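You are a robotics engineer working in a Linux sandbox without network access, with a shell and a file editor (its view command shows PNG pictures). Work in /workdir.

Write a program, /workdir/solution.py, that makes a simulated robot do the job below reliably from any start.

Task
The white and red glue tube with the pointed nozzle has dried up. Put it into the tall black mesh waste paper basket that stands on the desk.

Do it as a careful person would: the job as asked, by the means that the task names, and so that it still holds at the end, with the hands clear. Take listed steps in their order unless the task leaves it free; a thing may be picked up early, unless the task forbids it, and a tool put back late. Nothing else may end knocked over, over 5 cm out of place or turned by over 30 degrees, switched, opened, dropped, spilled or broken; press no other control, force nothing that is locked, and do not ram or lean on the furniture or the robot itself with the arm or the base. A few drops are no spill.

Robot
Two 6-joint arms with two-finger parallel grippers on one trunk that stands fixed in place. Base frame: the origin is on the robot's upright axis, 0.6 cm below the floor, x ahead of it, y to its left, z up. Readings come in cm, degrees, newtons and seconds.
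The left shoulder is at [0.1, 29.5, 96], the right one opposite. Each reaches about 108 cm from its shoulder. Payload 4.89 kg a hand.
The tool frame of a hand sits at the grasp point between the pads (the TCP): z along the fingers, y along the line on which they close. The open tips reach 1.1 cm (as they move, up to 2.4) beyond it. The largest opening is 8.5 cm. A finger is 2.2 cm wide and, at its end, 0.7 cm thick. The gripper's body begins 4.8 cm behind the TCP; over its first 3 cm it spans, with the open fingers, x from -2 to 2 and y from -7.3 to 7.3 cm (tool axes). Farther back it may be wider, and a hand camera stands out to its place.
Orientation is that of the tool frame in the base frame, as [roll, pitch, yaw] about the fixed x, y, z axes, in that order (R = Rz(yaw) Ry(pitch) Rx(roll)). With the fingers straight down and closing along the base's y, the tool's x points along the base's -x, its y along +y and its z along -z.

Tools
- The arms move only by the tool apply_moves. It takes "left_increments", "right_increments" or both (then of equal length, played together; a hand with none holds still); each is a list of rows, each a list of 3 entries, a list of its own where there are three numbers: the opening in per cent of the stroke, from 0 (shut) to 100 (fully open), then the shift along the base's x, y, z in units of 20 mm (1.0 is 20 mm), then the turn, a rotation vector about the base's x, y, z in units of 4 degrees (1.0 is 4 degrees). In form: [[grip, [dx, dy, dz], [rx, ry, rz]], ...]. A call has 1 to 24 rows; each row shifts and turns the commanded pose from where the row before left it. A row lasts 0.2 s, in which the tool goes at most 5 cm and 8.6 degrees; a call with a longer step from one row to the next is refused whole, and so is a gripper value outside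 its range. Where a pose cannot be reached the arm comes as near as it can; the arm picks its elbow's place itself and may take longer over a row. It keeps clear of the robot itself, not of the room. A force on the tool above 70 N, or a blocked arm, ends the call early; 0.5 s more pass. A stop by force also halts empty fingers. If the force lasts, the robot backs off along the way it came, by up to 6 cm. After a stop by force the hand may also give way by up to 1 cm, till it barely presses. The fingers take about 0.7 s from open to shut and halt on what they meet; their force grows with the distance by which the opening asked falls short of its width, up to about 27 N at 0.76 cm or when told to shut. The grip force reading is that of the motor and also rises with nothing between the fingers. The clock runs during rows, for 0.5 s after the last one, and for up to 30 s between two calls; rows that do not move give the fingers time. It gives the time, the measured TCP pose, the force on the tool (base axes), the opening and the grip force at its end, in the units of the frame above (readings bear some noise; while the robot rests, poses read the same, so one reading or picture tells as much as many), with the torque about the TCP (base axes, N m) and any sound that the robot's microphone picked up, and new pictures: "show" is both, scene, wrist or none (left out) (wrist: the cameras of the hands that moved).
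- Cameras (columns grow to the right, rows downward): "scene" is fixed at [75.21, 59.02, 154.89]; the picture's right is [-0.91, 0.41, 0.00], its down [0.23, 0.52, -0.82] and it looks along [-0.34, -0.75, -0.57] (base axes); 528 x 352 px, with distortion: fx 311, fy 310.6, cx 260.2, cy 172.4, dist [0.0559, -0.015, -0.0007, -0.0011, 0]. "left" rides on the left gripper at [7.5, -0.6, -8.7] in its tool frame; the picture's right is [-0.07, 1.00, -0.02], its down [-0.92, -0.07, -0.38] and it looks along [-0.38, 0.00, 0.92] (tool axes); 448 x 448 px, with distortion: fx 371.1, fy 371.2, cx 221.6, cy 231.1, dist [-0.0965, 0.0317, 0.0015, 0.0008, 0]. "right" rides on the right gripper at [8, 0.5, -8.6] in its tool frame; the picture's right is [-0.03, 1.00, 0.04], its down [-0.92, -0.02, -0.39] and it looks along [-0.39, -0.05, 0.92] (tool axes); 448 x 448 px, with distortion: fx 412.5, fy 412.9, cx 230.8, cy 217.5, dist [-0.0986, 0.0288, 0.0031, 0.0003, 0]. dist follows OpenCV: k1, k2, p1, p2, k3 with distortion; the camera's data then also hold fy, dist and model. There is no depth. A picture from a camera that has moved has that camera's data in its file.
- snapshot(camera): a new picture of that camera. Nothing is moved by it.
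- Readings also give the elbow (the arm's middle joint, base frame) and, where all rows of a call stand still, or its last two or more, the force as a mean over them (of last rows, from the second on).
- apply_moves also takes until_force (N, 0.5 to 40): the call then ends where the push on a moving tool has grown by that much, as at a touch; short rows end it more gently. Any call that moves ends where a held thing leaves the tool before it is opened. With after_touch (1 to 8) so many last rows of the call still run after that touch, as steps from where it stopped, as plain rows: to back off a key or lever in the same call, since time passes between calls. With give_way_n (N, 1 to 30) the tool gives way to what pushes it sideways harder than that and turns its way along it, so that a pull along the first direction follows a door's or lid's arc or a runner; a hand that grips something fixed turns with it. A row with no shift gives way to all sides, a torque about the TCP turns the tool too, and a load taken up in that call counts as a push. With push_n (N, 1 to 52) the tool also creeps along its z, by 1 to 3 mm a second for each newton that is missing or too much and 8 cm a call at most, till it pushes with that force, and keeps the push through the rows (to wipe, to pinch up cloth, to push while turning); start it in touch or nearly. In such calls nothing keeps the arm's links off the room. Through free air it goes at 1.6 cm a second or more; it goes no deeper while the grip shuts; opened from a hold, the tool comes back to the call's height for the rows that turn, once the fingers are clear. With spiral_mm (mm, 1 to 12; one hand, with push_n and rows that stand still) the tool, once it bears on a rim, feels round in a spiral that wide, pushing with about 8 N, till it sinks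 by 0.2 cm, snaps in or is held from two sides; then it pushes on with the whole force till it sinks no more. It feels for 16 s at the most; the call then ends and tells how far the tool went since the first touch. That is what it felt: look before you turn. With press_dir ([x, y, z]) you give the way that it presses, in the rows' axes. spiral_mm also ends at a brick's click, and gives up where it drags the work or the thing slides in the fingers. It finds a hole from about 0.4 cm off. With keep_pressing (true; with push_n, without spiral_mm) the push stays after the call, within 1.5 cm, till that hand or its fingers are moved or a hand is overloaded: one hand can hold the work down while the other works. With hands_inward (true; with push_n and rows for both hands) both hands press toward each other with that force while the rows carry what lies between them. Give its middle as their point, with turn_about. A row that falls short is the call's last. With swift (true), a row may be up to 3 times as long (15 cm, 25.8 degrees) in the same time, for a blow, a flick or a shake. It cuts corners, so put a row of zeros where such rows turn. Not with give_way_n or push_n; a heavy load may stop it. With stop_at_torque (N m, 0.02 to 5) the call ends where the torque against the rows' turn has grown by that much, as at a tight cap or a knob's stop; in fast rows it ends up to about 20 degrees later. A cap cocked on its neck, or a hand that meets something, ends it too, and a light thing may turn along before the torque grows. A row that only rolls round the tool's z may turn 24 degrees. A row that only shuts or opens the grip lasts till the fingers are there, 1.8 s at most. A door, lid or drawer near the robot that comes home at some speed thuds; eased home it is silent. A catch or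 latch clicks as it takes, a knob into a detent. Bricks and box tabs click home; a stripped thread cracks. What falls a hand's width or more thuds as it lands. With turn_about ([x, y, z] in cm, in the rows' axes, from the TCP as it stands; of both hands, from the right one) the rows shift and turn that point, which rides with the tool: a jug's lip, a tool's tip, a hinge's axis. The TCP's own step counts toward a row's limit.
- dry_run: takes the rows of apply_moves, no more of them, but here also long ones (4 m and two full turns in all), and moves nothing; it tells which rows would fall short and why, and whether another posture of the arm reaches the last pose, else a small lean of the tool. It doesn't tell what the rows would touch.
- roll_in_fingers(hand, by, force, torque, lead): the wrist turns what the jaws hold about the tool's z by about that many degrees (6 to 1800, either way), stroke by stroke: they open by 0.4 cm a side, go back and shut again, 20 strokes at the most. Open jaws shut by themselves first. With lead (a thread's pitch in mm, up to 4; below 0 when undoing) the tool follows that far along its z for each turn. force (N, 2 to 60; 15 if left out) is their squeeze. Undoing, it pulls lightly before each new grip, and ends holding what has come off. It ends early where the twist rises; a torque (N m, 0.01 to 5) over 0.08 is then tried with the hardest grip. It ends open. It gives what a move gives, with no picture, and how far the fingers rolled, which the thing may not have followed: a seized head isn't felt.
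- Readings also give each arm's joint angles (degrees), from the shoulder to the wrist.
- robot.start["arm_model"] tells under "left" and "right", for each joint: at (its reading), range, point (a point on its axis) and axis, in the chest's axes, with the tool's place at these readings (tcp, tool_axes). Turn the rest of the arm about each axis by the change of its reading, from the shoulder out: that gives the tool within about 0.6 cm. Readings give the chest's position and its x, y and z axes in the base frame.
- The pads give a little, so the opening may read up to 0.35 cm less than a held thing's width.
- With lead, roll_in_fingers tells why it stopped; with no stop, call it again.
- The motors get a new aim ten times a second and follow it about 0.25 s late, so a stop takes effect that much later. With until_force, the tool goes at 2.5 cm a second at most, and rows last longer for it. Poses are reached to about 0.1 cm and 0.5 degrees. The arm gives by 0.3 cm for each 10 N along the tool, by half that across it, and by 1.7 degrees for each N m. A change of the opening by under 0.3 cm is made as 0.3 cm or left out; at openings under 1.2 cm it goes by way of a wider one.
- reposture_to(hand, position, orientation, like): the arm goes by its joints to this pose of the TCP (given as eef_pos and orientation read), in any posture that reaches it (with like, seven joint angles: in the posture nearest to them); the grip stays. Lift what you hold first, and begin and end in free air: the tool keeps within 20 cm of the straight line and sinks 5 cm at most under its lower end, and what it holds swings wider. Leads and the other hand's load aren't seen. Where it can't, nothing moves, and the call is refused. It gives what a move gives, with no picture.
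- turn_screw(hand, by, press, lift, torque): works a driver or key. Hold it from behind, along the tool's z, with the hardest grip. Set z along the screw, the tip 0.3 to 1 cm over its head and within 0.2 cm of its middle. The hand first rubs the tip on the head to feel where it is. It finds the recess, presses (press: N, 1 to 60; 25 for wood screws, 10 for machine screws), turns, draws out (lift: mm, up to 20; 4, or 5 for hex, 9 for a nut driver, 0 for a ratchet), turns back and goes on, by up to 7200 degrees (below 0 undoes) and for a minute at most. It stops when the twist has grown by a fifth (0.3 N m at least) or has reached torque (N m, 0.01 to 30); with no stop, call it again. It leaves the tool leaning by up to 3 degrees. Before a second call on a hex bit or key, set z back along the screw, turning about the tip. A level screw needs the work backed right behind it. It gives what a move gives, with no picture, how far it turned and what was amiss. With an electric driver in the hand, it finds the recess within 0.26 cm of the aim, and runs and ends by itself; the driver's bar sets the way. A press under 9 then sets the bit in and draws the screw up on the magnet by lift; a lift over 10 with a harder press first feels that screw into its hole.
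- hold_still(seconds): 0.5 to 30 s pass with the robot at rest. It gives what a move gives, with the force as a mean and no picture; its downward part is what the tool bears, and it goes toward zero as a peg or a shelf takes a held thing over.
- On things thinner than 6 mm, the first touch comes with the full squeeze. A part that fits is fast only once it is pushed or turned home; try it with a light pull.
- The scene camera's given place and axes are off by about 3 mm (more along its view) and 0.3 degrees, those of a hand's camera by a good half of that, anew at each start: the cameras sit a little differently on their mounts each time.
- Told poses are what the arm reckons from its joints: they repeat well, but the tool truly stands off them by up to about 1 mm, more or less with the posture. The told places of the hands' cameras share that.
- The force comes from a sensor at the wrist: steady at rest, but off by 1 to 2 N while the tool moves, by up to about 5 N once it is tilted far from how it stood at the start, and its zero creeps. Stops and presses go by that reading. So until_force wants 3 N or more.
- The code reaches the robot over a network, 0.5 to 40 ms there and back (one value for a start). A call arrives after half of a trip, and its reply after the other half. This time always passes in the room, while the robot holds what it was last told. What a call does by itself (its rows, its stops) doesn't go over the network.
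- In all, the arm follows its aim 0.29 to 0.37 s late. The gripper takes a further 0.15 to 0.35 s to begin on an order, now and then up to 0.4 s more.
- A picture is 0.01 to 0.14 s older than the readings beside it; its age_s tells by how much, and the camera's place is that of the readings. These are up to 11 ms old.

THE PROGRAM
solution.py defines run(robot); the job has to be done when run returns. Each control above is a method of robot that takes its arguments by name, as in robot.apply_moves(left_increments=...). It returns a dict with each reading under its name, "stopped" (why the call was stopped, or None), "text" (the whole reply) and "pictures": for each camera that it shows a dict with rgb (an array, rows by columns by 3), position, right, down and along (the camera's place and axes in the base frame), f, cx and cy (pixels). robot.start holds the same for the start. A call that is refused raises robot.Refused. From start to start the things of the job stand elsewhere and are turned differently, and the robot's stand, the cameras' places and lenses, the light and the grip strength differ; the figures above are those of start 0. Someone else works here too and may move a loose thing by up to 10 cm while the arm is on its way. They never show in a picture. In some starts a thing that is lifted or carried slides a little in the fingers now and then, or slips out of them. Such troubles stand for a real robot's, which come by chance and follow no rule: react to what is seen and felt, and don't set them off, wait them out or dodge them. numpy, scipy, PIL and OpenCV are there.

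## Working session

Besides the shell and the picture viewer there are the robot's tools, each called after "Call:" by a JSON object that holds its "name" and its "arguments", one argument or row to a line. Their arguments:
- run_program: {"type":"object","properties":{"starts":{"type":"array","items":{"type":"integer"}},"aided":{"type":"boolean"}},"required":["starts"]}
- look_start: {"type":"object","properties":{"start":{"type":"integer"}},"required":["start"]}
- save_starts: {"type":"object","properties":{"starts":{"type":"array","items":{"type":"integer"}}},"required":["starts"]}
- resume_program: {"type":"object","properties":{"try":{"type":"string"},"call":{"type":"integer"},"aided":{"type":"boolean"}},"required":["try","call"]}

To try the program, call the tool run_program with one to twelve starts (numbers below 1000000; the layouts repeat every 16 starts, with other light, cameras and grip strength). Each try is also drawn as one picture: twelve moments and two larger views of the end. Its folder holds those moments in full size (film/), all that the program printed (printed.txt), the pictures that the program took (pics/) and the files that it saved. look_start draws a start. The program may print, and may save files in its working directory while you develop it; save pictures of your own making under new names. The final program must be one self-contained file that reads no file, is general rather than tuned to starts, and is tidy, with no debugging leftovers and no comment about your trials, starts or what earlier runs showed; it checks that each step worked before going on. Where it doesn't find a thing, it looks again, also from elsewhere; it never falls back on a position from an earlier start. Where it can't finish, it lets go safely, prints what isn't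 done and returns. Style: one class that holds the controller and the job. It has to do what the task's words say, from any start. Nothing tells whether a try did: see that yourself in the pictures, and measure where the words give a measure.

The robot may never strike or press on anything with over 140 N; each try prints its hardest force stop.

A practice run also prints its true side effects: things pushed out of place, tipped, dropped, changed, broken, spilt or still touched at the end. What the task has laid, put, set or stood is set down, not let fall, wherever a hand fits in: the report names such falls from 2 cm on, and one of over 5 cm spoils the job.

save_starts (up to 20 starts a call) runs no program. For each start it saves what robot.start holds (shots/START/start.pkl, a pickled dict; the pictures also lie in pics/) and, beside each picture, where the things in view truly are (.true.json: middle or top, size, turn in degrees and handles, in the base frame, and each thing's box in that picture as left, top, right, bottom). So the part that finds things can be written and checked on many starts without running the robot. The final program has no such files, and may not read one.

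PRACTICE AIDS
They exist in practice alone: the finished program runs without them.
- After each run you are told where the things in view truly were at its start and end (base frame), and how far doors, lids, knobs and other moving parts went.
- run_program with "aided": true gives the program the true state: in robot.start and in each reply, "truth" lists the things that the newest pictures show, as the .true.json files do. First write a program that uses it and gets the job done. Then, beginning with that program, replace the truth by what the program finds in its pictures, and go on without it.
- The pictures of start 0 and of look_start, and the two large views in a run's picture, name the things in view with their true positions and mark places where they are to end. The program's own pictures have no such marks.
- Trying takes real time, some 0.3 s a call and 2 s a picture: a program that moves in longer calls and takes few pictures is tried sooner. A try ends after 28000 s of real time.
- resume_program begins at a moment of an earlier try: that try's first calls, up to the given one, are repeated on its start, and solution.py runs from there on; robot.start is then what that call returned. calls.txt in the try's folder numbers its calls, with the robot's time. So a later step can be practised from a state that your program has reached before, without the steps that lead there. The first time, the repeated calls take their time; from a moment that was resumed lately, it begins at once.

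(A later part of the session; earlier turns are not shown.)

```bash
cd /workdir && cat dev/core.py
```

```text
"""Put the glue tube into the mesh waste paper basket. Lengths are in cm, angles in degrees."""
import itertools
from types import SimpleNamespace

import cv2
import numpy as np
from scipy import ndimage
from scipy.spatial.transform import Rotation

UP = np.array([0.0, 0.0, 1.0])
SIDE = {"left": 1, "right": -1}
USUAL_DESK = 76.0           # where the search for the desk's height begins

# The tube's shape at size 1, along its axis from the flat end to the nozzle's tip.
TUBE_ALONG = np.array([-6.3, 2.8, 3.3, 4.5, 6.15])
TUBE_HALF_WIDTH = np.array([1.62, 1.08, 0.55, 0.5, 0.2])
TUBE_AXIS_HEIGHT, TUBE_AXIS_SLOPE = 0.72, 0.12
TUBE_BAND, TUBE_BAND_END = -5.3, -3.8
TUBE_GRASP = 1.2
TUBE_CERTAIN, TUBE_LIKELY, TUBE_POSSIBLE = 0.82, 0.72, 0.55     # scores of a sighting

# The basket's shape; its place, radius and height are measured.
RIM_HALF_WIDTH, RIM_HALF_HEIGHT = 0.35, 0.65
RIM_DROP = 1.1              # from the basket's top to the middle of the rim's dark band
FOOT_RATIO, FOOT_HEIGHT, FLOOR_THICKNESS, WALL_FLARE = 0.78, 2.5, 0.5, 0.1

# Balls (x, y, z, radius) in the tool frame that cover the hand without its camera.
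HAND_BALLS = np.array([
    [0, 2.4, 1, 1.3], [0, -2.4, 1, 1.3], [0, 2.8, -1, 1.5], [0, -2.8, -1, 1.5],
    [0, 4, -3, 2], [0, -4, -3, 2], [0, 4.5, -6, 2.4], [0, -4.5, -6, 2.4],
    [0, 0, -7, 3], [0, 0, -11, 4.2], [0, 0, -14, 4.4], [0, 0, -17, 4.8], [0, 0, -20.5, 5],
    [-4, 1, -10, 2.3], [-4, -1, -10, 2.3]])
CAMERA_RADIUS, WRIST_RADIUS, FOREARM_RADIUS = 2.4, 5.4, 6.0
MARGIN = 1.3                # kept between the arm and the basket

STROKE = 8.53
OPENING = 4.7               # for going round the tube and for letting it go
TIP_REACH = 2.12            # of the finger tips beyond the TCP at that opening
SQUEEZE = 0.8               # how far under the tube's width the jaws are sent
HOLD_FORCE, TOUCH_FORCE = 6.0, 5.0
ROW_CM, ROW_DEGREES, ROW_SECONDS, MAX_ROWS = 2.0, 4.0, 0.2, 24
FAST, CARRY, SLOW = 20.0, 12.0, 5.0     # cm a second
WATCH_DISTANCE = 31.0
ATTEMPTS = 8


class GlueTubeJob:
    """One hand takes the tube and lowers it into the basket; the other hand's camera watches.

    A pose is (position, axes), a tube is (x, y, angle of the nozzle, size) and a basket is
    (x, y, height of the rim, radius of the rim).
    """

    def __init__(self, robot):
        self.robot = robot
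        self.state = robot.start
        self.hand, self.watcher = "left", "right"
        self.opening = {hand: self.state[f"{hand}_finger_gap"] for hand in SIDE}
        self.arms = {hand: self.measure_arm(hand) for hand in SIDE}
        self.desk = USUAL_DESK
        self.basket = None
        self.load = None        # balls that cover the held tube, in the tool frame
        self.taken_at = None    # the pose in which it was gripped

    # ---------------------------------------------------------------- the job

    def run(self):
        try:
            self.do_job()
            print("Done: the glue tube lies in the waste paper basket.")
        except (RuntimeError, self.robot.Refused) as trouble:
            print(f"Not done: the glue tube is not known to be in the basket ({trouble}).")
            self.give_up()

    def do_job(self):
        self.measure_basket(self.locate_basket())
        for attempt in itertools.count():
            tube = self.locate_tube()
            if self.in_basket(tube):
                self.travel(self.beside_basket())
                return
            if attempt == ATTEMPTS:
                raise RuntimeError("it could not be brought there")
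            self.choose_hand(tube)
            if self.pick_up(tube) and self.carry_over_basket():
                self.lower_and_release()
            else:
                self.let_go()

    def locate_basket(self):
        """Find the basket, from other places if need be, and return the watcher's view."""
        cameras = (self.watcher, self.hand, "scene")
        views = [self.make_view(self.state["pictures"][camera]) for camera in cameras]
        homes = {hand: self.pose(hand) for hand in SIDE}
        shifts = [(0, 12), (12, 0), (-8, 6), (8, 25)]
        while (basket := self.find_basket(views)) is None:
            if not shifts:
                raise RuntimeError("the basket was not found")
            ahead, outward = shifts.pop(0)
            for hand, (position, axes) in homes.items():
                self.move((position + [ahead, outward * SIDE[hand], 4], axes), hand=hand)
            views = self.look(*cameras)
        self.basket, self.desk = basket, self.fit_desk(views, basket)
        return views[0]

    def measure_basket(self, earlier):
        """Measure the basket in two views that the watcher's camera takes from different places."""
        for distance in (WATCH_DISTANCE, 12) * 3:
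            self.park(self.watcher, distance)
            views = self.look(self.watcher) + [earlier]
            basket = self.find_basket(views)
            if basket is not None and all(self.basket_match([v], basket) > 0.45 for v in views):
                self.basket, self.desk = basket, (self.desk + self.fit_desk(views, basket)) / 2
                if distance != WATCH_DISTANCE:
                    self.park(self.watcher)
                return
            earlier = views[0]
            basket = self.find_basket([earlier] + self.look("scene"))
            if basket is not None:
                self.basket = basket
        raise RuntimeError("the basket could not be measured")

    def basket_moved(self):
        """Look whether the basket still stands where it stood, and follow it if not."""
        before = self.basket[:2]
        for farther in (0, 4, -4, 8):
            views = self.look(self.watcher)
            basket = self.fit_basket(views, self.basket, sized=True)
            if self.basket_match(views, basket) > 0.5:
                self.basket = basket
                return np.linalg.norm(basket[:2] - before) > 0.6
            basket = self.find_basket(views + self.look("scene", self.hand))
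            if basket is not None:
                self.basket = np.r_[basket[:2], self.basket[2:]]
            self.park(self.watcher, WATCH_DISTANCE + farther)
        raise RuntimeError("the basket was lost from sight")

    def locate_tube(self):
        """Find the tube on the desk or in the basket, from other places if need be."""
        lookouts = [(0, 28), (-6, 10), (-10, 42), (12, 35), (-12, 22)]
        while True:
            sightings = []
            for camera in (self.hand, "scene", self.watcher):
                sightings.append(self.find_tube(*self.look(camera)))
                score, tube = max(sightings, key=lambda sighting: sighting[0])
                if score > TUBE_CERTAIN:
                    return tube
            if score > (TUBE_LIKELY if lookouts else TUBE_POSSIBLE):
                return tube
            if not lookouts:
                raise RuntimeError("the tube was not found")
            self.basket_moved()
            lookout = self.beside_basket(*lookouts.pop(0), over_rim=14)
            if self.clearance(lookout) >= MARGIN:
                self.travel(lookout)

    def choose_hand(self, tube):
        """Work with the hand on whose side of the basket the tube lies, and open it."""
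        if (tube[1] - self.basket[1]) * SIDE[self.hand] < 0:
            self.travel(self.beside_basket())
            self.park(self.hand)
            self.hand, self.watcher = self.watcher, self.hand
        self.let_go()

    def in_basket(self, tube):
        return np.linalg.norm(tube[:2] - self.basket[:2]) < FOOT_RATIO * self.basket[3] - 1

    def pick_up(self, tube):
        tube = self.come_over(tube)
        if tube is not None and self.feel_and_grip(tube):
            return True
        self.let_go()
        self.rise_to(self.desk + 30)
        return False

    def come_over(self, tube):
        """Come down over the tube in stages, looking anew at each; None if things have moved."""
        for height, speed, tolerance in ((14, FAST, 3.0), (4, CARRY, 1.2)):
            position, axes = self.plan_grasp(tube)
            arrived = self.travel((position + height * self.way_up(position), axes), speed)
            if self.basket_moved() or not arrived:
                return None
            tube = self.follow_tube(tube, tolerance)
            if tube is None:
                return None
        return tube

    def feel_and_grip(self, tube):
        """Touch the desk on both sides of the tube, ease off it and grip without crushing."""
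        position, axes = self.plan_grasp(tube)
        if not self.travel((position + 3.3 * UP, axes), SLOW):
            return False
        self.move((position - 2 * UP, axes), 2, until_force=TOUCH_FORCE)
        higher = self.pose()[0][2] - position[2]
        if not self.state["stopped"] or higher > 1.6:
            return False
        self.taken_at = (position + (higher + 0.35) * UP, axes)
        self.move(self.taken_at, SLOW)
        if self.follow_tube(tube, 1.2, sized=True) is None:
            return False
        self.grip(2 * tube[3] * self.half_width(TUBE_GRASP) - SQUEEZE)
        self.load = self.tube_balls(tube, (position + 0.35 * UP, axes))
        return self.holding()

    def carry_over_basket(self):
        self.rise_to(self.desk + 7, SLOW)
        if not (self.holding() and self.travel(self.beside_basket(), CARRY)):
            return False
        self.basket_moved()
        for _ in range(ATTEMPTS):
            if not (self.holding() and self.travel(self.plan_entry(), CARRY)):
                return False
            if not self.basket_moved():
                return self.holding()
        raise RuntimeError("the basket does not stand still")

    def lower_and_release(self):
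        """Go in as deep as the wrist can above the rim, open, and come out the same way."""
        entry = self.pose()
        release = self.plan_release(entry)
        near = self.between(entry, release, 0.8)
        if self.move(near, CARRY):
            self.move(release, 2.5, until_force=TOUCH_FORCE)
        self.let_go()
        self.move(entry, CARRY)

    def give_up(self):
        """Set a tube that is still held back on the desk, open the hand and lift it clear."""
        try:
            if self.holding():
                position, axes = self.taken_at
                self.travel((position + 3 * UP, axes), CARRY)
                self.move(self.taken_at, 2, until_force=TOUCH_FORCE)
            self.let_go()
            if self.basket is not None:
                self.rise_to(self.basket[2] + 6)
        except (RuntimeError, self.robot.Refused) as trouble:
            print(f"The hand could not be cleared: {trouble}")

    # ---------------------------------------------------------------- planning

    def plan_grasp(self, tube):
        """The pose with the tips on the desk astride the tube; it leans only near the basket."""
        spot = self.tube_points(tube[None], TUBE_GRASP, 0)[0, 0]
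        options = []
        for flip, skew, pitch, roll in itertools.product(
                (0, 180), (0, -15, 15, -30, 30), range(-30, 31, 10), (0, -6, 6, -12, 12)):
            yaw = tube[2] + flip + skew
            cost = abs(skew) + abs(pitch) / 2 + 2 * abs(roll) + 2 * self.heading(yaw)[0]
            options.append((cost, yaw, pitch, roll))
        choices = (self.tool_axes(*angles) for _, *angles in sorted(options))
        for axes in choices:
            tips = (OPENING / 2 + 0.7) * abs(axes[2, 1]) + 1.1 * abs(axes[2, 0])
            height = self.desk + tips - TIP_REACH * axes[2, 2]
            position = spot + axes[:, 2] * (height - spot[2]) / axes[2, 2]
            above = position + 35 * self.way_up(position)
            if self.path_clearance([(position, axes), (above, axes)]) >= MARGIN:
                return position, axes
        raise RuntimeError("the hand has no room where the tube lies")

    def plan_entry(self):
        """The pose over the basket's middle, leaning outward only as far as the reach demands."""
        for pitch in range(0, 46, 5):
            yaw = self.yaw_to_arm(self.basket[:3])
            pose = (self.basket[:3] + 8 * UP - self.heading(yaw), self.tool_axes(yaw, pitch))
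            if self.clearance(pose) >= MARGIN:
                return pose
        raise RuntimeError("the basket is out of reach")

    def plan_release(self, entry):
        """The pose in the basket that brings the tube lowest and has a clear way from the entry."""
        yaw = self.yaw_to_arm(self.basket[:3])
        options = []
        for pitch in range(-20, 46, 5):
            axes = self.tool_axes(yaw, pitch)
            hang = np.min(self.load[:, :3] @ axes[2] - self.load[:, 3])
            for offset, depth in itertools.product(range(-4, 4), np.arange(2, 22, 0.5)):
                position = self.basket[:3] + offset * self.heading(yaw) - depth * UP
                options.append((hang - depth + 0.05 * abs(offset), (position, axes)))
        for _, pose in sorted(options, key=lambda option: option[0]):
            if self.path_clearance([pose, entry]) >= MARGIN:
                return pose
        raise RuntimeError("the hand does not fit into the basket")

    def beside_basket(self, ahead=2, outward=27, over_rim=11):
        position = self.basket[:3] + [ahead, outward * SIDE[self.hand], over_rim]
        return position, self.tool_axes(self.yaw_to_arm(position))

    def way_up(self, position):
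        """The shift for each cm of height: straight up, but away from the basket close beside it."""
        away = (position - self.basket[:3]) * [1, 1, 0]
        distance = np.linalg.norm(away)
        beside = 0.8 * self.basket[3] < distance < self.basket[3] + 12
        return UP + 0.12 * away / distance if beside else UP

    def measure_arm(self, hand):
        """The arm's dimensions from its model, and the balls that cover its hand and camera."""
        model, camera = self.state["arm_model"][hand], self.state["pictures"][hand]
        base, shoulder, _, elbow, forearm, wrist, _ = np.array(model["point"])
        across, tool = np.array(model["axis"][1]), np.array(model["axis"][6])
        tcp = np.array(model["tcp"])
        hub = tcp + tool * ((wrist - tcp) @ tool)
        position, axes = self.pose(hand)
        housing = (camera["position"] - 1.4 * np.array(camera["along"]) - position) @ axes
        return SimpleNamespace(
            base=base + self.state["chest position"],
            upper=np.linalg.norm(np.cross(elbow - shoulder, across)),
            lower=np.linalg.norm(forearm - elbow),
            hub_back=np.linalg.norm(hub - tcp), hub_link=np.linalg.norm(hub - wrist),
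            hub_side=(hub - base) @ across, forearm_side=(forearm - wrist) @ across,
            twist_limit=model["range"][6][1],
            balls=np.vstack([HAND_BALLS, [*housing, CAMERA_RADIUS]]))

    def yaw_to_arm(self, hub):
        """The direction from the wrist's hub back along the arm."""
        arm = self.arms[self.hand]
        x, y, _ = hub - arm.base
< truncated lines 319-413 >
...oute)
        raise RuntimeError("there is no clear way round the basket")

    def raised(self, pose, height):
        position, axes = pose
        return position + max(height - position[2], 0) * self.way_up(position), axes

    def rise_to(self, height, speed=CARRY):
        return self.move(self.raised(self.pose(), height), speed)

    def park(self, hand, distance=WATCH_DISTANCE):
        """Put a hand out of the way, high on its own side, with its camera on the basket."""
        yaw = 180 - 65 * SIDE[hand]
        position = self.basket[:3] + distance * self.heading(yaw) + 27 * UP
        self.move((position, self.tool_axes(yaw, distance - 10)), hand=hand)

    def grip(self, opening):
        self.opening[self.hand] = opening
        self.send(self.hand, [(np.zeros(3), np.zeros(3))] * 3)

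    def let_go(self):
        self.load = None
        if self.opening[self.hand] != OPENING:
            self.grip(OPENING)

    def holding(self):
        gap, force = (self.state[f"{self.hand}_finger_{name}"] for name in ("gap", "force"))
        return self.opening[self.hand] < OPENING and force > HOLD_FORCE and 0.8 < gap < 3.4

    # ---------------------------------------------------------------- seeing the tube

    def find_tube(self, view):
        """Try the tube's outline at each red or white spot of the desk; the best (score, tube)."""
        grid = self.desk_grid(0.4) + 0.5 * UP
        angles = np.arange(0, 360, 7.5)
        guesses = []
        for image, blur, places in ((view.red, 1.3, [TUBE_BAND]), (view.white, 2.5, [-3, -1, 1])):
            top = self.sample(view, image, grid)
            seen = np.float32(np.isfinite(top))
            near, wide = (cv2.GaussianBlur(np.nan_to_num(top), (0, 0), sigma)
                          / (cv2.GaussianBlur(seen, (0, 0), sigma) + 1e-6) for sigma in (blur, 6))
            for spot in grid[self.peaks((near - wide) * seen, 0.04, 40)]:
                tubes = np.vstack([np.column_stack([(spot - along * self.heading(angles))[:, :2],
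                                                    angles, np.ones_like(angles)])
                                   for along in places])
                scores = self.rate(self.tube_edges(view, tubes, 0.7), 0.15)
                guesses.append((scores.max(), tubes[scores.argmax()]))
        guesses.sort(key=lambda guess: -guess[0])
        tubes = [self.fit_tube(view, tube) for score, tube in guesses[:8] if score > 0.4]
        rated = [(self.tube_match(view, tube) * self.tube_likeness(view, tube), tube)
                 for tube in tubes]
        return max(rated, key=lambda pair: pair[0], default=(0, None))

    def follow_tube(self, tube, tolerance, sized=False):
        """The tube as the hand's camera sees it now; None if it is not about where it was."""
        view, = self.look(self.hand)
        seen = self.fit_tube(view, tube, sized)
        if self.tube_match(view, seen) < (0.65 if sized else 0.8):
            score, seen = self.find_tube(view)
            if score < TUBE_POSSIBLE:
                return None
        return seen if np.linalg.norm(seen[:2] - tube[:2]) < tolerance else None

    def fit_tube(self, view, tube, sized=False):
        for reach, step in ((0.6, 0.4), (max(0.15, 1.5 * self.pixel_size(view, tube)), 0.16)):
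            tube = self.climb(lambda tubes: self.rate(self.tube_edges(view, tubes, reach), 0.6),
                              tube, step * np.array([1, 1, 10, 0 if sized else 0.1]))
        return tube

    def tube_match(self, view, tube):
        """The share of the outline in view that lies on an edge."""
        edges = self.tube_edges(view, tube[None], max(0.3, 2 * self.pixel_size(view, tube)))
        seen = np.isfinite(edges)
        return np.mean(edges[seen] > 0.1) if seen.mean() > 0.4 and 0.8 < tube[3] < 1.25 else 0

    def tube_likeness(self, view, tube):
        """How well a white body of this shape explains the picture; 0 if the colours are wrong."""
        along, across = (grid.ravel() for grid in np.mgrid[-7.6:7.6:0.2, -3:3.1:0.2])
        points = self.tube_points(tube[None], along, across)[0]
        red, warm, white = (self.sample(view, image, points)
                            for image in (view.red, view.warm, view.white))
        outside = np.maximum(abs(across) - self.half_width(along), abs(along) - TUBE_ALONG[-1])
        body = (outside < -0.15) & (along > TUBE_BAND_END)
        band = (outside < -0.15) & ~body
        if not np.isfinite(red[body | band]).all():
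            return 0
        tint = np.percentile(red[body], 30)
        colourless = abs(tint) < 0.3 and abs(np.median(warm[body])) < 0.4
        around = (outside > 0.25) & np.isfinite(white)
        redness = np.percentile(red[band], 85) - max(tint, np.median(red[around]))
        if not colourless or redness < 0.05:
            return 0
        used = body | around
        return np.corrcoef(white[used], body[used])[0, 1] * min(0.7 + redness, 1)

    def tube_edges(self, view, tubes, reach):
        """The contrast across the outline, point by point, for each of several tubes."""
        side = np.arange(-5.7, 5.9, 0.4)
        end, tip = np.linspace(-1.2, 1.2, 7), np.zeros(3)
        outlines = []
        for outward in (-reach, reach):
            half = np.maximum(self.half_width(side) + outward, 0)
            along = np.r_[side, side, np.full(7, -5.85 - outward), tip + TUBE_ALONG[-1] + outward]
            outlines.append(self.tube_points(tubes, along, np.r_[half, -half, end, tip]))
        inner, outer = outlines
        edges = self.sample(view, view.white, inner) - self.sample(view, view.white, outer)
        band = along < TUBE_BAND_END
        red = self.sample(view, view.red, inner[:, band]) - self.sample(view, view.red, outer[:, band])
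        edges[:, band] = np.maximum(edges[:, band], red)
        return edges

    def tube_points(self, tubes, along, across):
        x, y, angle, size = tubes.T[..., None]
        cos, sin = np.cos(np.radians(angle)), np.sin(np.radians(angle))
        return np.stack([x + size * (along * cos - across * sin),
                         y + size * (along * sin + across * cos),
                         self.desk + size * (TUBE_AXIS_HEIGHT + TUBE_AXIS_SLOPE * along)], -1)

    def pixel_size(self, view, tube):
        return np.linalg.norm(view.position - [tube[0], tube[1], self.desk]) / view.focal[0]

    @staticmethod
    def half_width(along):
        return np.interp(along, TUBE_ALONG, TUBE_HALF_WIDTH)

    # ---------------------------------------------------------------- seeing the basket

    def find_basket(self, views):
        """Seek a dark round foot on the desk with a rim above it; None if there is none."""
        grid = self.desk_grid(1.5)
        everywhere = np.insert(grid.reshape(-1, 3), 3, 13.0, axis=1)
        scores = self.foot_score(views, everywhere, 1.8, 18).reshape(grid.shape[:2])
        shifts = np.arange(-1.5, 1.6, 0.5)
        offsets = np.array(list(itertools.product(
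            shifts, shifts, np.arange(23, 36.1, 0.6), np.arange(-1, 0.7, 0.4))))
        found = []
        for spot in grid[self.peaks(scores, 0.1, 4)]:
            foot = np.r_[spot, 13.0]
            for reach in (0.8, 0.35):
                foot = self.climb(lambda feet: self.foot_score(views, feet, reach, 36),
                                  foot, [reach, reach, 0, reach])
            rims = sum(self.rate(self.rim_line(view, foot + offsets, 0.6, 30), 0.3) for view in views)
            basket = self.fit_basket(views, foot + offsets[rims.argmax()])
            found.append((self.basket_match(views, basket), basket))
        match, basket = max(found, key=lambda pair: pair[0], default=(0, None))
        return basket if match > 0.38 else None

    def fit_basket(self, views, basket, sized=False):
        def on_line(baskets):
            return sum(self.rate(self.rim_line(view, baskets, 0.6, 48), 0.3) for view in views)

        def on_edges(baskets):
            return sum(self.rate(abs(self.rim_edges(view, baskets, 0.15, 90)), 0.6).sum(0)
                       for view in views)

        shifts = np.arange(-1.6, 1.7, 0.4)
        nearby = basket + np.array(list(itertools.product(shifts, shifts, [0], [0])))
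        step = np.array([1, 1, 0, 0] if sized else [1, 1, 1, 0.5])
        basket = self.climb(on_line, nearby[on_line(nearby).argmax()], 0.4 * step)
        return self.climb(on_edges, basket, 0.2 * step)

    def fit_desk(self, views, basket):
        """The desk's height: where the foot stands straight under the rim."""
        foot = np.array([basket[0], basket[1], self.desk, basket[3]])
        for reach in (0.8, 0.25):
            foot = self.climb(lambda feet: self.foot_score(views, feet, reach, 72),
                              foot, [0, 0, reach, reach / 2])
        return foot[2]

    def basket_match(self, views, basket):
        """The share of the rim that shows as a line, in the two views that show it best."""
        lines = [self.rim_line(view, basket[None], 0.35, 90) for view in views]
        shares = [np.mean(line > 0.1) / max(np.isfinite(line).mean(), 0.7) for line in lines]
        return np.mean(sorted(shares)[-2:])

    def rim_edges(self, view, baskets, reach, count):
        """The contrast on either side of the rim, point by point, for each of several baskets."""
        angles = np.arange(count) * 360 / count
        outward = self.heading(angles)
        ring = (baskets[:, None, :3] - RIM_DROP * UP
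                + (baskets[:, None, 3:] - RIM_HALF_WIDTH) * outward)
        sight = view.position - ring.mean(0)
        normal = np.cross(self.heading(angles + 90), sight)
        normal /= np.linalg.norm(normal, axis=1, keepdims=True)
        half = np.hypot(RIM_HALF_WIDTH * (normal * outward).sum(1), RIM_HALF_HEIGHT * normal[:, 2])
        reach = np.maximum(reach, 1.3 * np.linalg.norm(sight, axis=1) / view.focal[0])
        off, on = normal * (half + reach)[:, None], normal * np.maximum(half - reach, 0)[:, None]
        return np.stack([self.sample(view, view.bright, ring + side * off)
                         - self.sample(view, view.bright, ring + side * on) for side in (-1, 1)])

    def rim_line(self, view, baskets, reach, count):
        """How much darker, or how much lighter, the rim is than both of its sides."""
        sides = self.rim_edges(view, baskets, reach, count)
        return np.maximum(sides.min(0), -sides.max(0))

    def foot_score(self, views, feet, reach, count):
        """How well feet (x, y, height of the desk, radius of the rim) stand out from the desk."""
        outward = self.heading(np.arange(count) * 360 / count)
        ring = feet[:, None, :3] + FOOT_RATIO * feet[:, None, 3:] * outward
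        scores = []
        for view in views:
            far_side = ((view.position - ring) * (outward - WALL_FLARE * UP)).sum(-1) < 0
            edge = ring + far_side[..., None] * FOOT_HEIGHT * (UP + WALL_FLARE * outward)
            wood = view.bright + view.warm
            scores.append(self.rate(self.sample(view, wood, edge + reach * outward)
                                    - self.sample(view, wood, edge - reach * outward), 0.6))
        return np.mean(scores, axis=0)

    # ---------------------------------------------------------------- pictures and geometry

    def look(self, *cameras):
        return [self.make_view(self.robot.snapshot(camera=camera)["pictures"][camera])
                for camera in cameras]

    def desk_grid(self, step):
        x, y = np.mgrid[15:95:step, -60:60:step]
        return np.stack([x, y, np.full_like(x, self.desk)], -1)

    @staticmethod
    def make_view(picture):
        """A camera's data and its picture as logarithms, whose differences ignore light and cast."""
        logs = np.log(cv2.GaussianBlur(np.float32(picture["rgb"]), (0, 0), 0.8) + 10)
        return SimpleNamespace(
            position=np.array(picture["position"], float),
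            axes=np.array([picture["right"], picture["down"], picture["along"]], float),
            focal=(picture["f"], picture.get("fy", picture["f"])),
            centre=(picture["cx"], picture["cy"]),
            dist=np.float32(picture.get("dist", np.zeros(5))),
            bright=logs.mean(2), white=logs.min(2) - 0.4 * logs.max(2),
            red=logs[..., 0] - logs[..., 1], warm=logs[..., 0] - logs[..., 2])

    @staticmethod
    def sample(view, image, points):
        """The image's values where points of the room appear in it; NaN outside the picture."""
        local = np.float32((points - view.position) @ view.axes.T)
        depth = np.maximum(local[..., 2], 0.1)
        x, y = local[..., 0] / depth, local[..., 1] / depth
        k1, k2, p1, p2, k3 = view.dist
        r2 = np.minimum(x * x + y * y, 2)
        gain = 1 + r2 * (k1 + r2 * (k2 + r2 * k3))
        column = view.focal[0] * (x * gain + 2 * p1 * x * y + p2 * (r2 + 2 * x * x)) + view.centre[0]
        row = view.focal[1] * (y * gain + 2 * p2 * x * y + p1 * (r2 + 2 * y * y)) + view.centre[1]
        places = [row, np.where(r2 < 2, column, -9)]
        return ndimage.map_coordinates(image, places, order=1, cval=np.nan)

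    @staticmethod
    def rate(contrasts, full):
        """The mean of contrasts that level off at full; what is out of view counts for nothing."""
        return np.nan_to_num(np.tanh(contrasts / full)).mean(-1)

    @staticmethod
    def peaks(image, floor, count):
        rows, columns = np.nonzero((image == ndimage.maximum_filter(image, 9)) & (image > floor))
        order = np.argsort(-image[rows, columns])[:count]
        return rows[order], columns[order]

    @staticmethod
    def climb(score, start, step):
        """Pattern search for the maximum of a score that rates many rows of parameters at once."""
        best = np.array(start, float)
        pattern = np.array(list(itertools.product(*[(0, -s, s) if s else (0,) for s in step])))
        for scale in (1, 0.5, 0.25):
            for _ in range(8):
                choice = int(np.argmax(score(best + scale * pattern)))
                if choice == 0:
                    break
                best = best + scale * pattern[choice]
        return best

    @staticmethod
    def heading(angle):
        angle = np.radians(angle)
        return np.stack([np.cos(angle), np.sin(angle), np.zeros_like(angle)], -1)

    @staticmethod
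    def tool_axes(yaw, pitch=0, roll=0):
        """Fingers down with the camera on the side of yaw; pitch leans the wrist to that side."""
        return Rotation.from_euler("xyz", [180 + roll, pitch, yaw], degrees=True).as_matrix()

    @staticmethod
    def difference(start, goal):
        return goal[0] - start[0], Rotation.from_matrix(goal[1] @ start[1].T).as_rotvec(degrees=True)

    def between(self, start, goal, share):
        shift, turn = self.difference(start, goal)
        turned = Rotation.from_rotvec(share * turn, degrees=True).as_matrix()
        return start[0] + share * shift, turned @ start[1]


def run(robot):
    GlueTubeJob(robot).run()
```

```bash
cd /workdir && cat dev/debug.py && ls && ls dev && cat dev/tile.py
```

```text
# ======== development wrapper ========
import time as _time
np.set_printoptions(precision=2, suppress=True, linewidth=250)
def _log(*a):
    with open('log.txt', 'a') as f: print(*a, file=f)
def _fmt(v):
    if isinstance(v, SimpleNamespace): return 'view'
    if isinstance(v, np.ndarray) and v.shape == (3, 3): return 'R' + str(Rotation.from_matrix(v).as_euler('xyz', degrees=True).round())
    if isinstance(v, (list, tuple)): return '(' + ' '.join(_fmt(x) for x in v) + ')'
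    if isinstance(v, (float, np.floating)): return '%.2f' % v
    return str(v)
class _Spy:
    def __init__(s, r): s.r = r; s.start = r.start; s.Refused = r.Refused; s.keys = set(r.start); s.T = {}; s.truth(r.start)
    def truth(s, st):
        T = [t for t in st.get('truth') or [] if t['name'] in ('glue tube', 'waste paper basket')]
        for t in T: s.T[t['name'][0]] = t
        return [(t['name'][0], t['centre'], t.get('yaw', 0) + 90, t.get('tilt')) if t['name'][0] == 'g' else ('w', t['centre'][:2], t['foot_top_z'], t['size'][0] / 2) for t in T] or ''
    def snapshot(s, **k):
        st = s.r.snapshot(**k); _log('      snap', k['camera'], s.truth(st)); return st
    def apply_moves(s, **k):
        st = s.r.apply_moves(**k); h = 'left' if 'left_increments' in k else 'right'
        extra = {a: b for a, b in st.items() if a not in s.keys and 'mean force' not in a and 'joints allow' not in a}
        stop = st['stopped'] or ''
        if 'as was asked' in stop: stop = 'TOUCH'
        _log('    mv', h[0], st['t'], st[h + '_eef_pos'], st[h + '_orientation'], 'F', st[h + '_wrist_force'], 'g', st[h + '_finger_gap'], st[h + '_finger_force'], stop, extra or '')
        if extra and 'heard' not in extra or stop not in ('', 'TOUCH'): print('EVENT', st['t'], st[h + '_eef_pos'], stop[:110], extra or '')
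        return st
def _trace(name):
    f = getattr(GlueTubeJob, name)
    def g(self, *a, **k):
        t = _time.process_time(); r = f(self, *a, **k)
        more = (self.basket, self.desk) if 'basket' in name else ''
        _log(name, '->', _fmt(r), _fmt(more), '%.1fs' % (_time.process_time() - t))
        if name == 'plan_release':
            low = r[0][2] + np.min(self.load[:, :3] @ r[1][2] - self.load[:, 3]) - self.desk - .5
            print('release', _fmt(r), 'gap %.1f' % low)
        if name in ('pick_up', 'carry_over_basket') and not r: print('FAILED', name, self.state['t'])
        if name == 'basket_moved' and r: print('BASKET MOVED', self.basket)
        return r
    setattr(GlueTubeJob, name, g)
for _n in ('locate_basket', 'measure_basket', 'basket_moved', 'locate_tube', 'find_tube', 'follow_tube', 'pick_up', 'carry_over_basket', 'plan_grasp', 'plan_entry', 'plan_release'): _trace(_n)
def _scores(name, caller):
    import sys
    f = getattr(GlueTubeJob, name)
    def g(self, *a, **k):
        r = f(self, *a, **k)
        if sys._getframe(1).f_code.co_name in caller: _log('      ', name, '%.2f' % r)
        return r
    setattr(GlueTubeJob, name, g)
_scores('tube_match', ('follow_tube',)); _scores('basket_match', ('basket_moved', '<genexpr>'))
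def run(robot):
    GlueTubeJob(_Spy(robot)).run()
dev
pics
runs
shots
solution.py
start0
a.png
bprof.py
cam.py
core.py
data
debug.py
m0.png
m1.png
m2.png
m3.png
mont.py
prof.py
side.py
t.txt
t1.py
tb2.py
tile.py
tp.py
tv.py
vis.py
import sys,cv2,numpy as np
out=sys.argv[1]; cols=int(sys.argv[2]); h=int(sys.argv[3]); ims=[]
for f in sys.argv[4:]:
    im=cv2.imread(f); im=cv2.resize(im,(int(im.shape[1]*h/im.shape[0]),h),interpolation=cv2.INTER_CUBIC if h>im.shape[0] else cv2.INTER_AREA)
    cv2.putText(im,'/'.join(f.split('/')[-3::2])[:-4],(4,14),0,.45,(0,255,255),1); ims.append(im)
rows=[np.hstack(ims[i:i+cols]) for i in range(0,len(ims),cols)]
w=max(r.shape[1] for r in rows)
cv2.imwrite(out,np.vstack([np.pad(r,((0,0),(0,w-r.shape[1]),(0,0))) for r in rows]))
```

```bash
cd /workdir && sed -n 312,420p dev/core.py; cat dev/core.py dev/debug.py > solution.py; ls runs
```

```text
            balls=np.vstack([HAND_BALLS, [*housing, CAMERA_RADIUS]]))

    def yaw_to_arm(self, hub):
        """The direction from the wrist's hub back along the arm."""
        arm = self.arms[self.hand]
        x, y, _ = hub - arm.base
        aside = np.clip(arm.hub_side / np.hypot(x, y), -1, 1)
        return 180 + np.degrees(np.arctan2(y, x) - np.arcsin(aside))

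    def arm_balls(self, pose):
        """Balls that cover the wrist and forearm, and how far the arm is from its limits."""
        arm, (position, axes) = self.arms[self.hand], pose
        hub = position - arm.hub_back * axes[:, 2]
        across = self.heading(self.yaw_to_arm(hub) - 90)
        link = np.cross(across, axes[:, 2])
        link /= np.linalg.norm(link)
        wrist = hub + arm.hub_link * link
        span = wrist - arm.hub_side * across - arm.base
        length = np.linalg.norm(span)
        cos = np.clip((length ** 2 + arm.lower ** 2 - arm.upper ** 2) / (2 * length * arm.lower), -1, 1)
        to_elbow = (np.sqrt(1 - cos ** 2) * np.cross(span, across) - cos * span) / length
        forearm = wrist + arm.forearm_side * across
        links = ((hub, wrist, WRIST_RADIUS, 5), (wrist, forearm, WRIST_RADIUS, 6),
                 (forearm, forearm + arm.lower * to_elbow, FOREARM_RADIUS, 14))
        balls = np.vstack([np.linspace([*a, radius], [*b, radius], n) for a, b, radius, n in links])
        twist = np.degrees(np.arccos(np.clip(link @ axes[:, 0], -1, 1)))
        return balls, min(arm.upper + arm.lower - length, (arm.twist_limit - twist) / 8)

    def clearance(self, pose):
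        """The least room that arm, hand and load have, to the basket's wall or the arm's limits."""
        arm, slack = self.arm_balls(pose)
        hand = self.arms[self.hand].balls
        if self.load is not None:
            hand = np.vstack([hand, self.load])
        centres = np.vstack([pose[0] + hand[:, :3] @ pose[1].T, arm[:, :3]])
        x, y, top, radius = self.basket
        foot = np.array([FOOT_RATIO * radius, self.desk])
        wall = np.array([radius, top]) - RIM_HALF_WIDTH - foot
        points = np.column_stack([np.hypot(centres[:, 0] - x, centres[:, 1] - y), centres[:, 2]])
        nearest = foot + np.clip((points - foot) @ wall / (wall @ wall), 0, 1)[:, None] * wall
        gaps = np.linalg.norm(points - nearest, axis=1) - np.r_[hand[:, 3], arm[:, 3]]
        return min(gaps.min() - RIM_HALF_WIDTH, slack)

    def path_clearance(self, poses, enough=MARGIN):
        """The least clearance along straight moves; it gives up at the first that is too small."""
        least = self.clearance(poses[0])
        for start, goal in zip(poses, poses[1:]):
            if least < enough:
                break
            shift, turn = self.difference(start, goal)
            steps = int(max(np.linalg.norm(shift) / 1.5, np.linalg.norm(turn) / 6)) + 1
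            least = min(least, *(self.clearance(self.between(start, goal, (i + 1) / steps))
                                 for i in range(steps)))
        return least

    def tube_balls(self, tube, pose):
        along = np.array([-6, -6, -3.5, -3.5, -1, 2, 4, 5.8])
        across = np.array([-1.3, 1.3, -0.8, 0.8, 0, 0, 0, 0])
        radii = [0.4, 0.4, 0.7, 0.7, 1.1, 1.1, 0.6, 0.4]
        centres = self.tube_points(tube[None], along, across)[0]
        return np.column_stack([(centres - pose[0]) @ pose[1], radii])

    # ---------------------------------------------------------------- motion

    def pose(self, hand=None):
        hand = hand or self.hand
        turn = Rotation.from_euler("xyz", self.state[f"{hand}_orientation"], degrees=True)
        return np.array(self.state[f"{hand}_eef_pos"], float), turn.as_matrix()

    def send(self, hand, steps, **options):
        """Play (shift, turn) steps as rows; False if the robot stopped early."""
        grip = float(np.clip(100 * self.opening[hand] / STROKE, 0, 100))
        rows = [[grip, (shift / ROW_CM).tolist(), (turn / ROW_DEGREES).tolist()]
                for shift, turn in steps]
        for first in range(0, len(rows), MAX_ROWS):
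            part = {f"{hand}_increments": rows[first:first + MAX_ROWS]}
            self.state = self.robot.apply_moves(**part, **options)
            if self.state["stopped"]:
                return False
        return True

    def move(self, goal, speed=FAST, hand=None, **options):
        """Go straight to a pose with a soft start and end; True if the hand got there."""
        hand = hand or self.hand
        shift, turn = self.difference(self.pose(hand), goal)
        count = int(max(np.linalg.norm(shift) / (speed * ROW_SECONDS), np.linalg.norm(turn) / 8))
        shares = np.array([0.5] + [1] * count + [0.5, 0]) / (count + 1)
        whole = self.send(hand, [(share * shift, share * turn) for share in shares], **options)
        return whole and np.linalg.norm(self.pose(hand)[0] - goal[0]) < 1

    def travel(self, goal, speed=FAST):
        """Go to a pose, over the height of the rim if the straight way is not clear."""
        start = self.pose()
        over_start, over_goal = (self.raised(pose, self.basket[2] + 8) for pose in (start, goal))
        routes = ([goal], [over_goal, goal], [over_start, goal], [over_start, over_goal, goal],
                  [over_start, self.beside_basket(), over_goal, goal])
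        at_ends = min(self.clearance(start), self.clearance(goal))
        for margin, route in itertools.product((3 * MARGIN, MARGIN), routes):
            enough = min(margin, at_ends) - 0.4
            if self.path_clearance([start] + route, enough) >= enough:
                return all(self.move(pose, speed) for pose in route)
        raise RuntimeError("there is no clear way round the basket")

    def raised(self, pose, height):
        position, axes = pose
        return position + max(height - position[2], 0) * self.way_up(position), axes

    def rise_to(self, height, speed=CARRY):
        return self.move(self.raised(self.pose(), height), speed)
002_start0
005_start10
005_start13
005_start14
005_start15
005_start3
005_start5
```

Call:
{"name": "run_program", "arguments": {
  "starts": [100,101],
  "aided": true
}}

```text
start 100: the program ran to its end; ended at 44 s after 26 calls; force stops 0; side effects: none; picture: runs/008_start100/film.png
truly, at the start (base frame, cm): glue tube middle [51.8, 24.2, 76.1], turned 34.0 degrees; waste paper basket middle [56.5, -10.6, 90.7], turned 177.0 degrees
truly, at the end (base frame, cm): glue tube middle [56.5, -10.5, 76.5], turned 53.0 degrees; waste paper basket middle [56.5, -10.6, 90.7], turned 177.0 degrees; pink braided ring middle [71.5, 10.9, 75.6]
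truly, parts that move: red test button slides from 0 (shut) to 2 (open) mm: -0 at the start, -0 to -0 on the way, -0 at the end; Pause key slides from 0 (shut) to 2 (open) mm: -0 at the start, -0 to -0 on the way, -0 at the end; Scr key slides from 0 (shut) to 2 (open) mm: -0 at the start, -0 to -0 on the way, -0 at the end; pad minus key slides from 0 (shut) to 2 (open) mm: -0 at the start, -0 to -0 on the way, -0 at the end; pad star key slides from 0 (shut) to 2 (open) mm: -0 at the start, -0 to -0 on the way, -0 at the end; pad slash key slides from 0 (shut) to 2 (open) mm: -0 at the start, -0 to -0 on the way, -0 at the end; Num key slides from 0 (shut) to 2 (open) mm: -0 at the start, -0 to -0 on the way, -0 at the end; Prt key slides from 0 (shut) to 2 (open) mm: -0 at the start, -0 to -0 on the way, -0 at the end
EVENT 15.9 [50.87, 25.66, 77.44] TOUCH {'stopped in row 12 (left hand)': "the force on the tool changed by as much as was asked; the commanded pose now lies on the row's line, as far along as the tool got"}
release ([55.77 -9.93 87.86] R[180. -20. 145.]) gap 6.6
Done: the glue tube lies in the waste paper basket.

start 101: the program ran to its end; ended at 44 s after 26 calls; force stops 0; side effects: none; picture: runs/008_start101/film.png
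truly, at the start (base frame, cm): glue tube middle [39.6, 13.3, 77.6], turned 19.0 degrees; waste paper basket middle [52.1, -16.5, 90.9], turned -77.0 degrees
truly, at the end (base frame, cm): glue tube middle [51.2, -16.0, 78.0], turned 52.0 degrees; waste paper basket middle [52.1, -16.5, 90.9], turned -77.0 degrees; pink braided ring middle [67.5, 2.9, 77.2]
truly, parts that move: red test button slides from 0 (shut) to 2 (open) mm: -0 at the start, -0 to -0 on the way, -0 at the end; Pause key slides from 0 (shut) to 2 (open) mm: -0 at the start, -0 to -0 on the way, -0 at the end; pad minus key slides from 0 (shut) to 2 (open) mm: -0 at the start, -0 to -0 on the way, -0 at the end; pad star key slides from 0 (shut) to 2 (open) mm: -0 at the start, -0 to -0 on the way, -0 at the end; pad slash key slides from 0 (shut) to 2 (open) mm: -0 at the start, -0 to -0 on the way, -0 at the end; Scr key slides from 0 (shut) to 2 (open) mm: -0 at the start, -0 to -0 on the way, -0 at the end; Num key slides from 0 (shut) to 2 (open) mm: -0 at the start, -0 to -0 on the way, -0 at the end; Prt key slides from 0 (shut) to 2 (open) mm: -0 at the start, -0 to -0 on the way, -0 at the end
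EVENT 15.7 [39.1, 14.63, 79.05] TOUCH {'stopped in row 12 (left hand)': "the force on the tool changed by as much as was asked; the commanded pose now lies on the row's line, as far along as the tool got"}
release ([ 50.63 -15.07  86.43] R[180. -20. 139.]) gap 3.7
Done: the glue tube lies in the waste paper basket.
```

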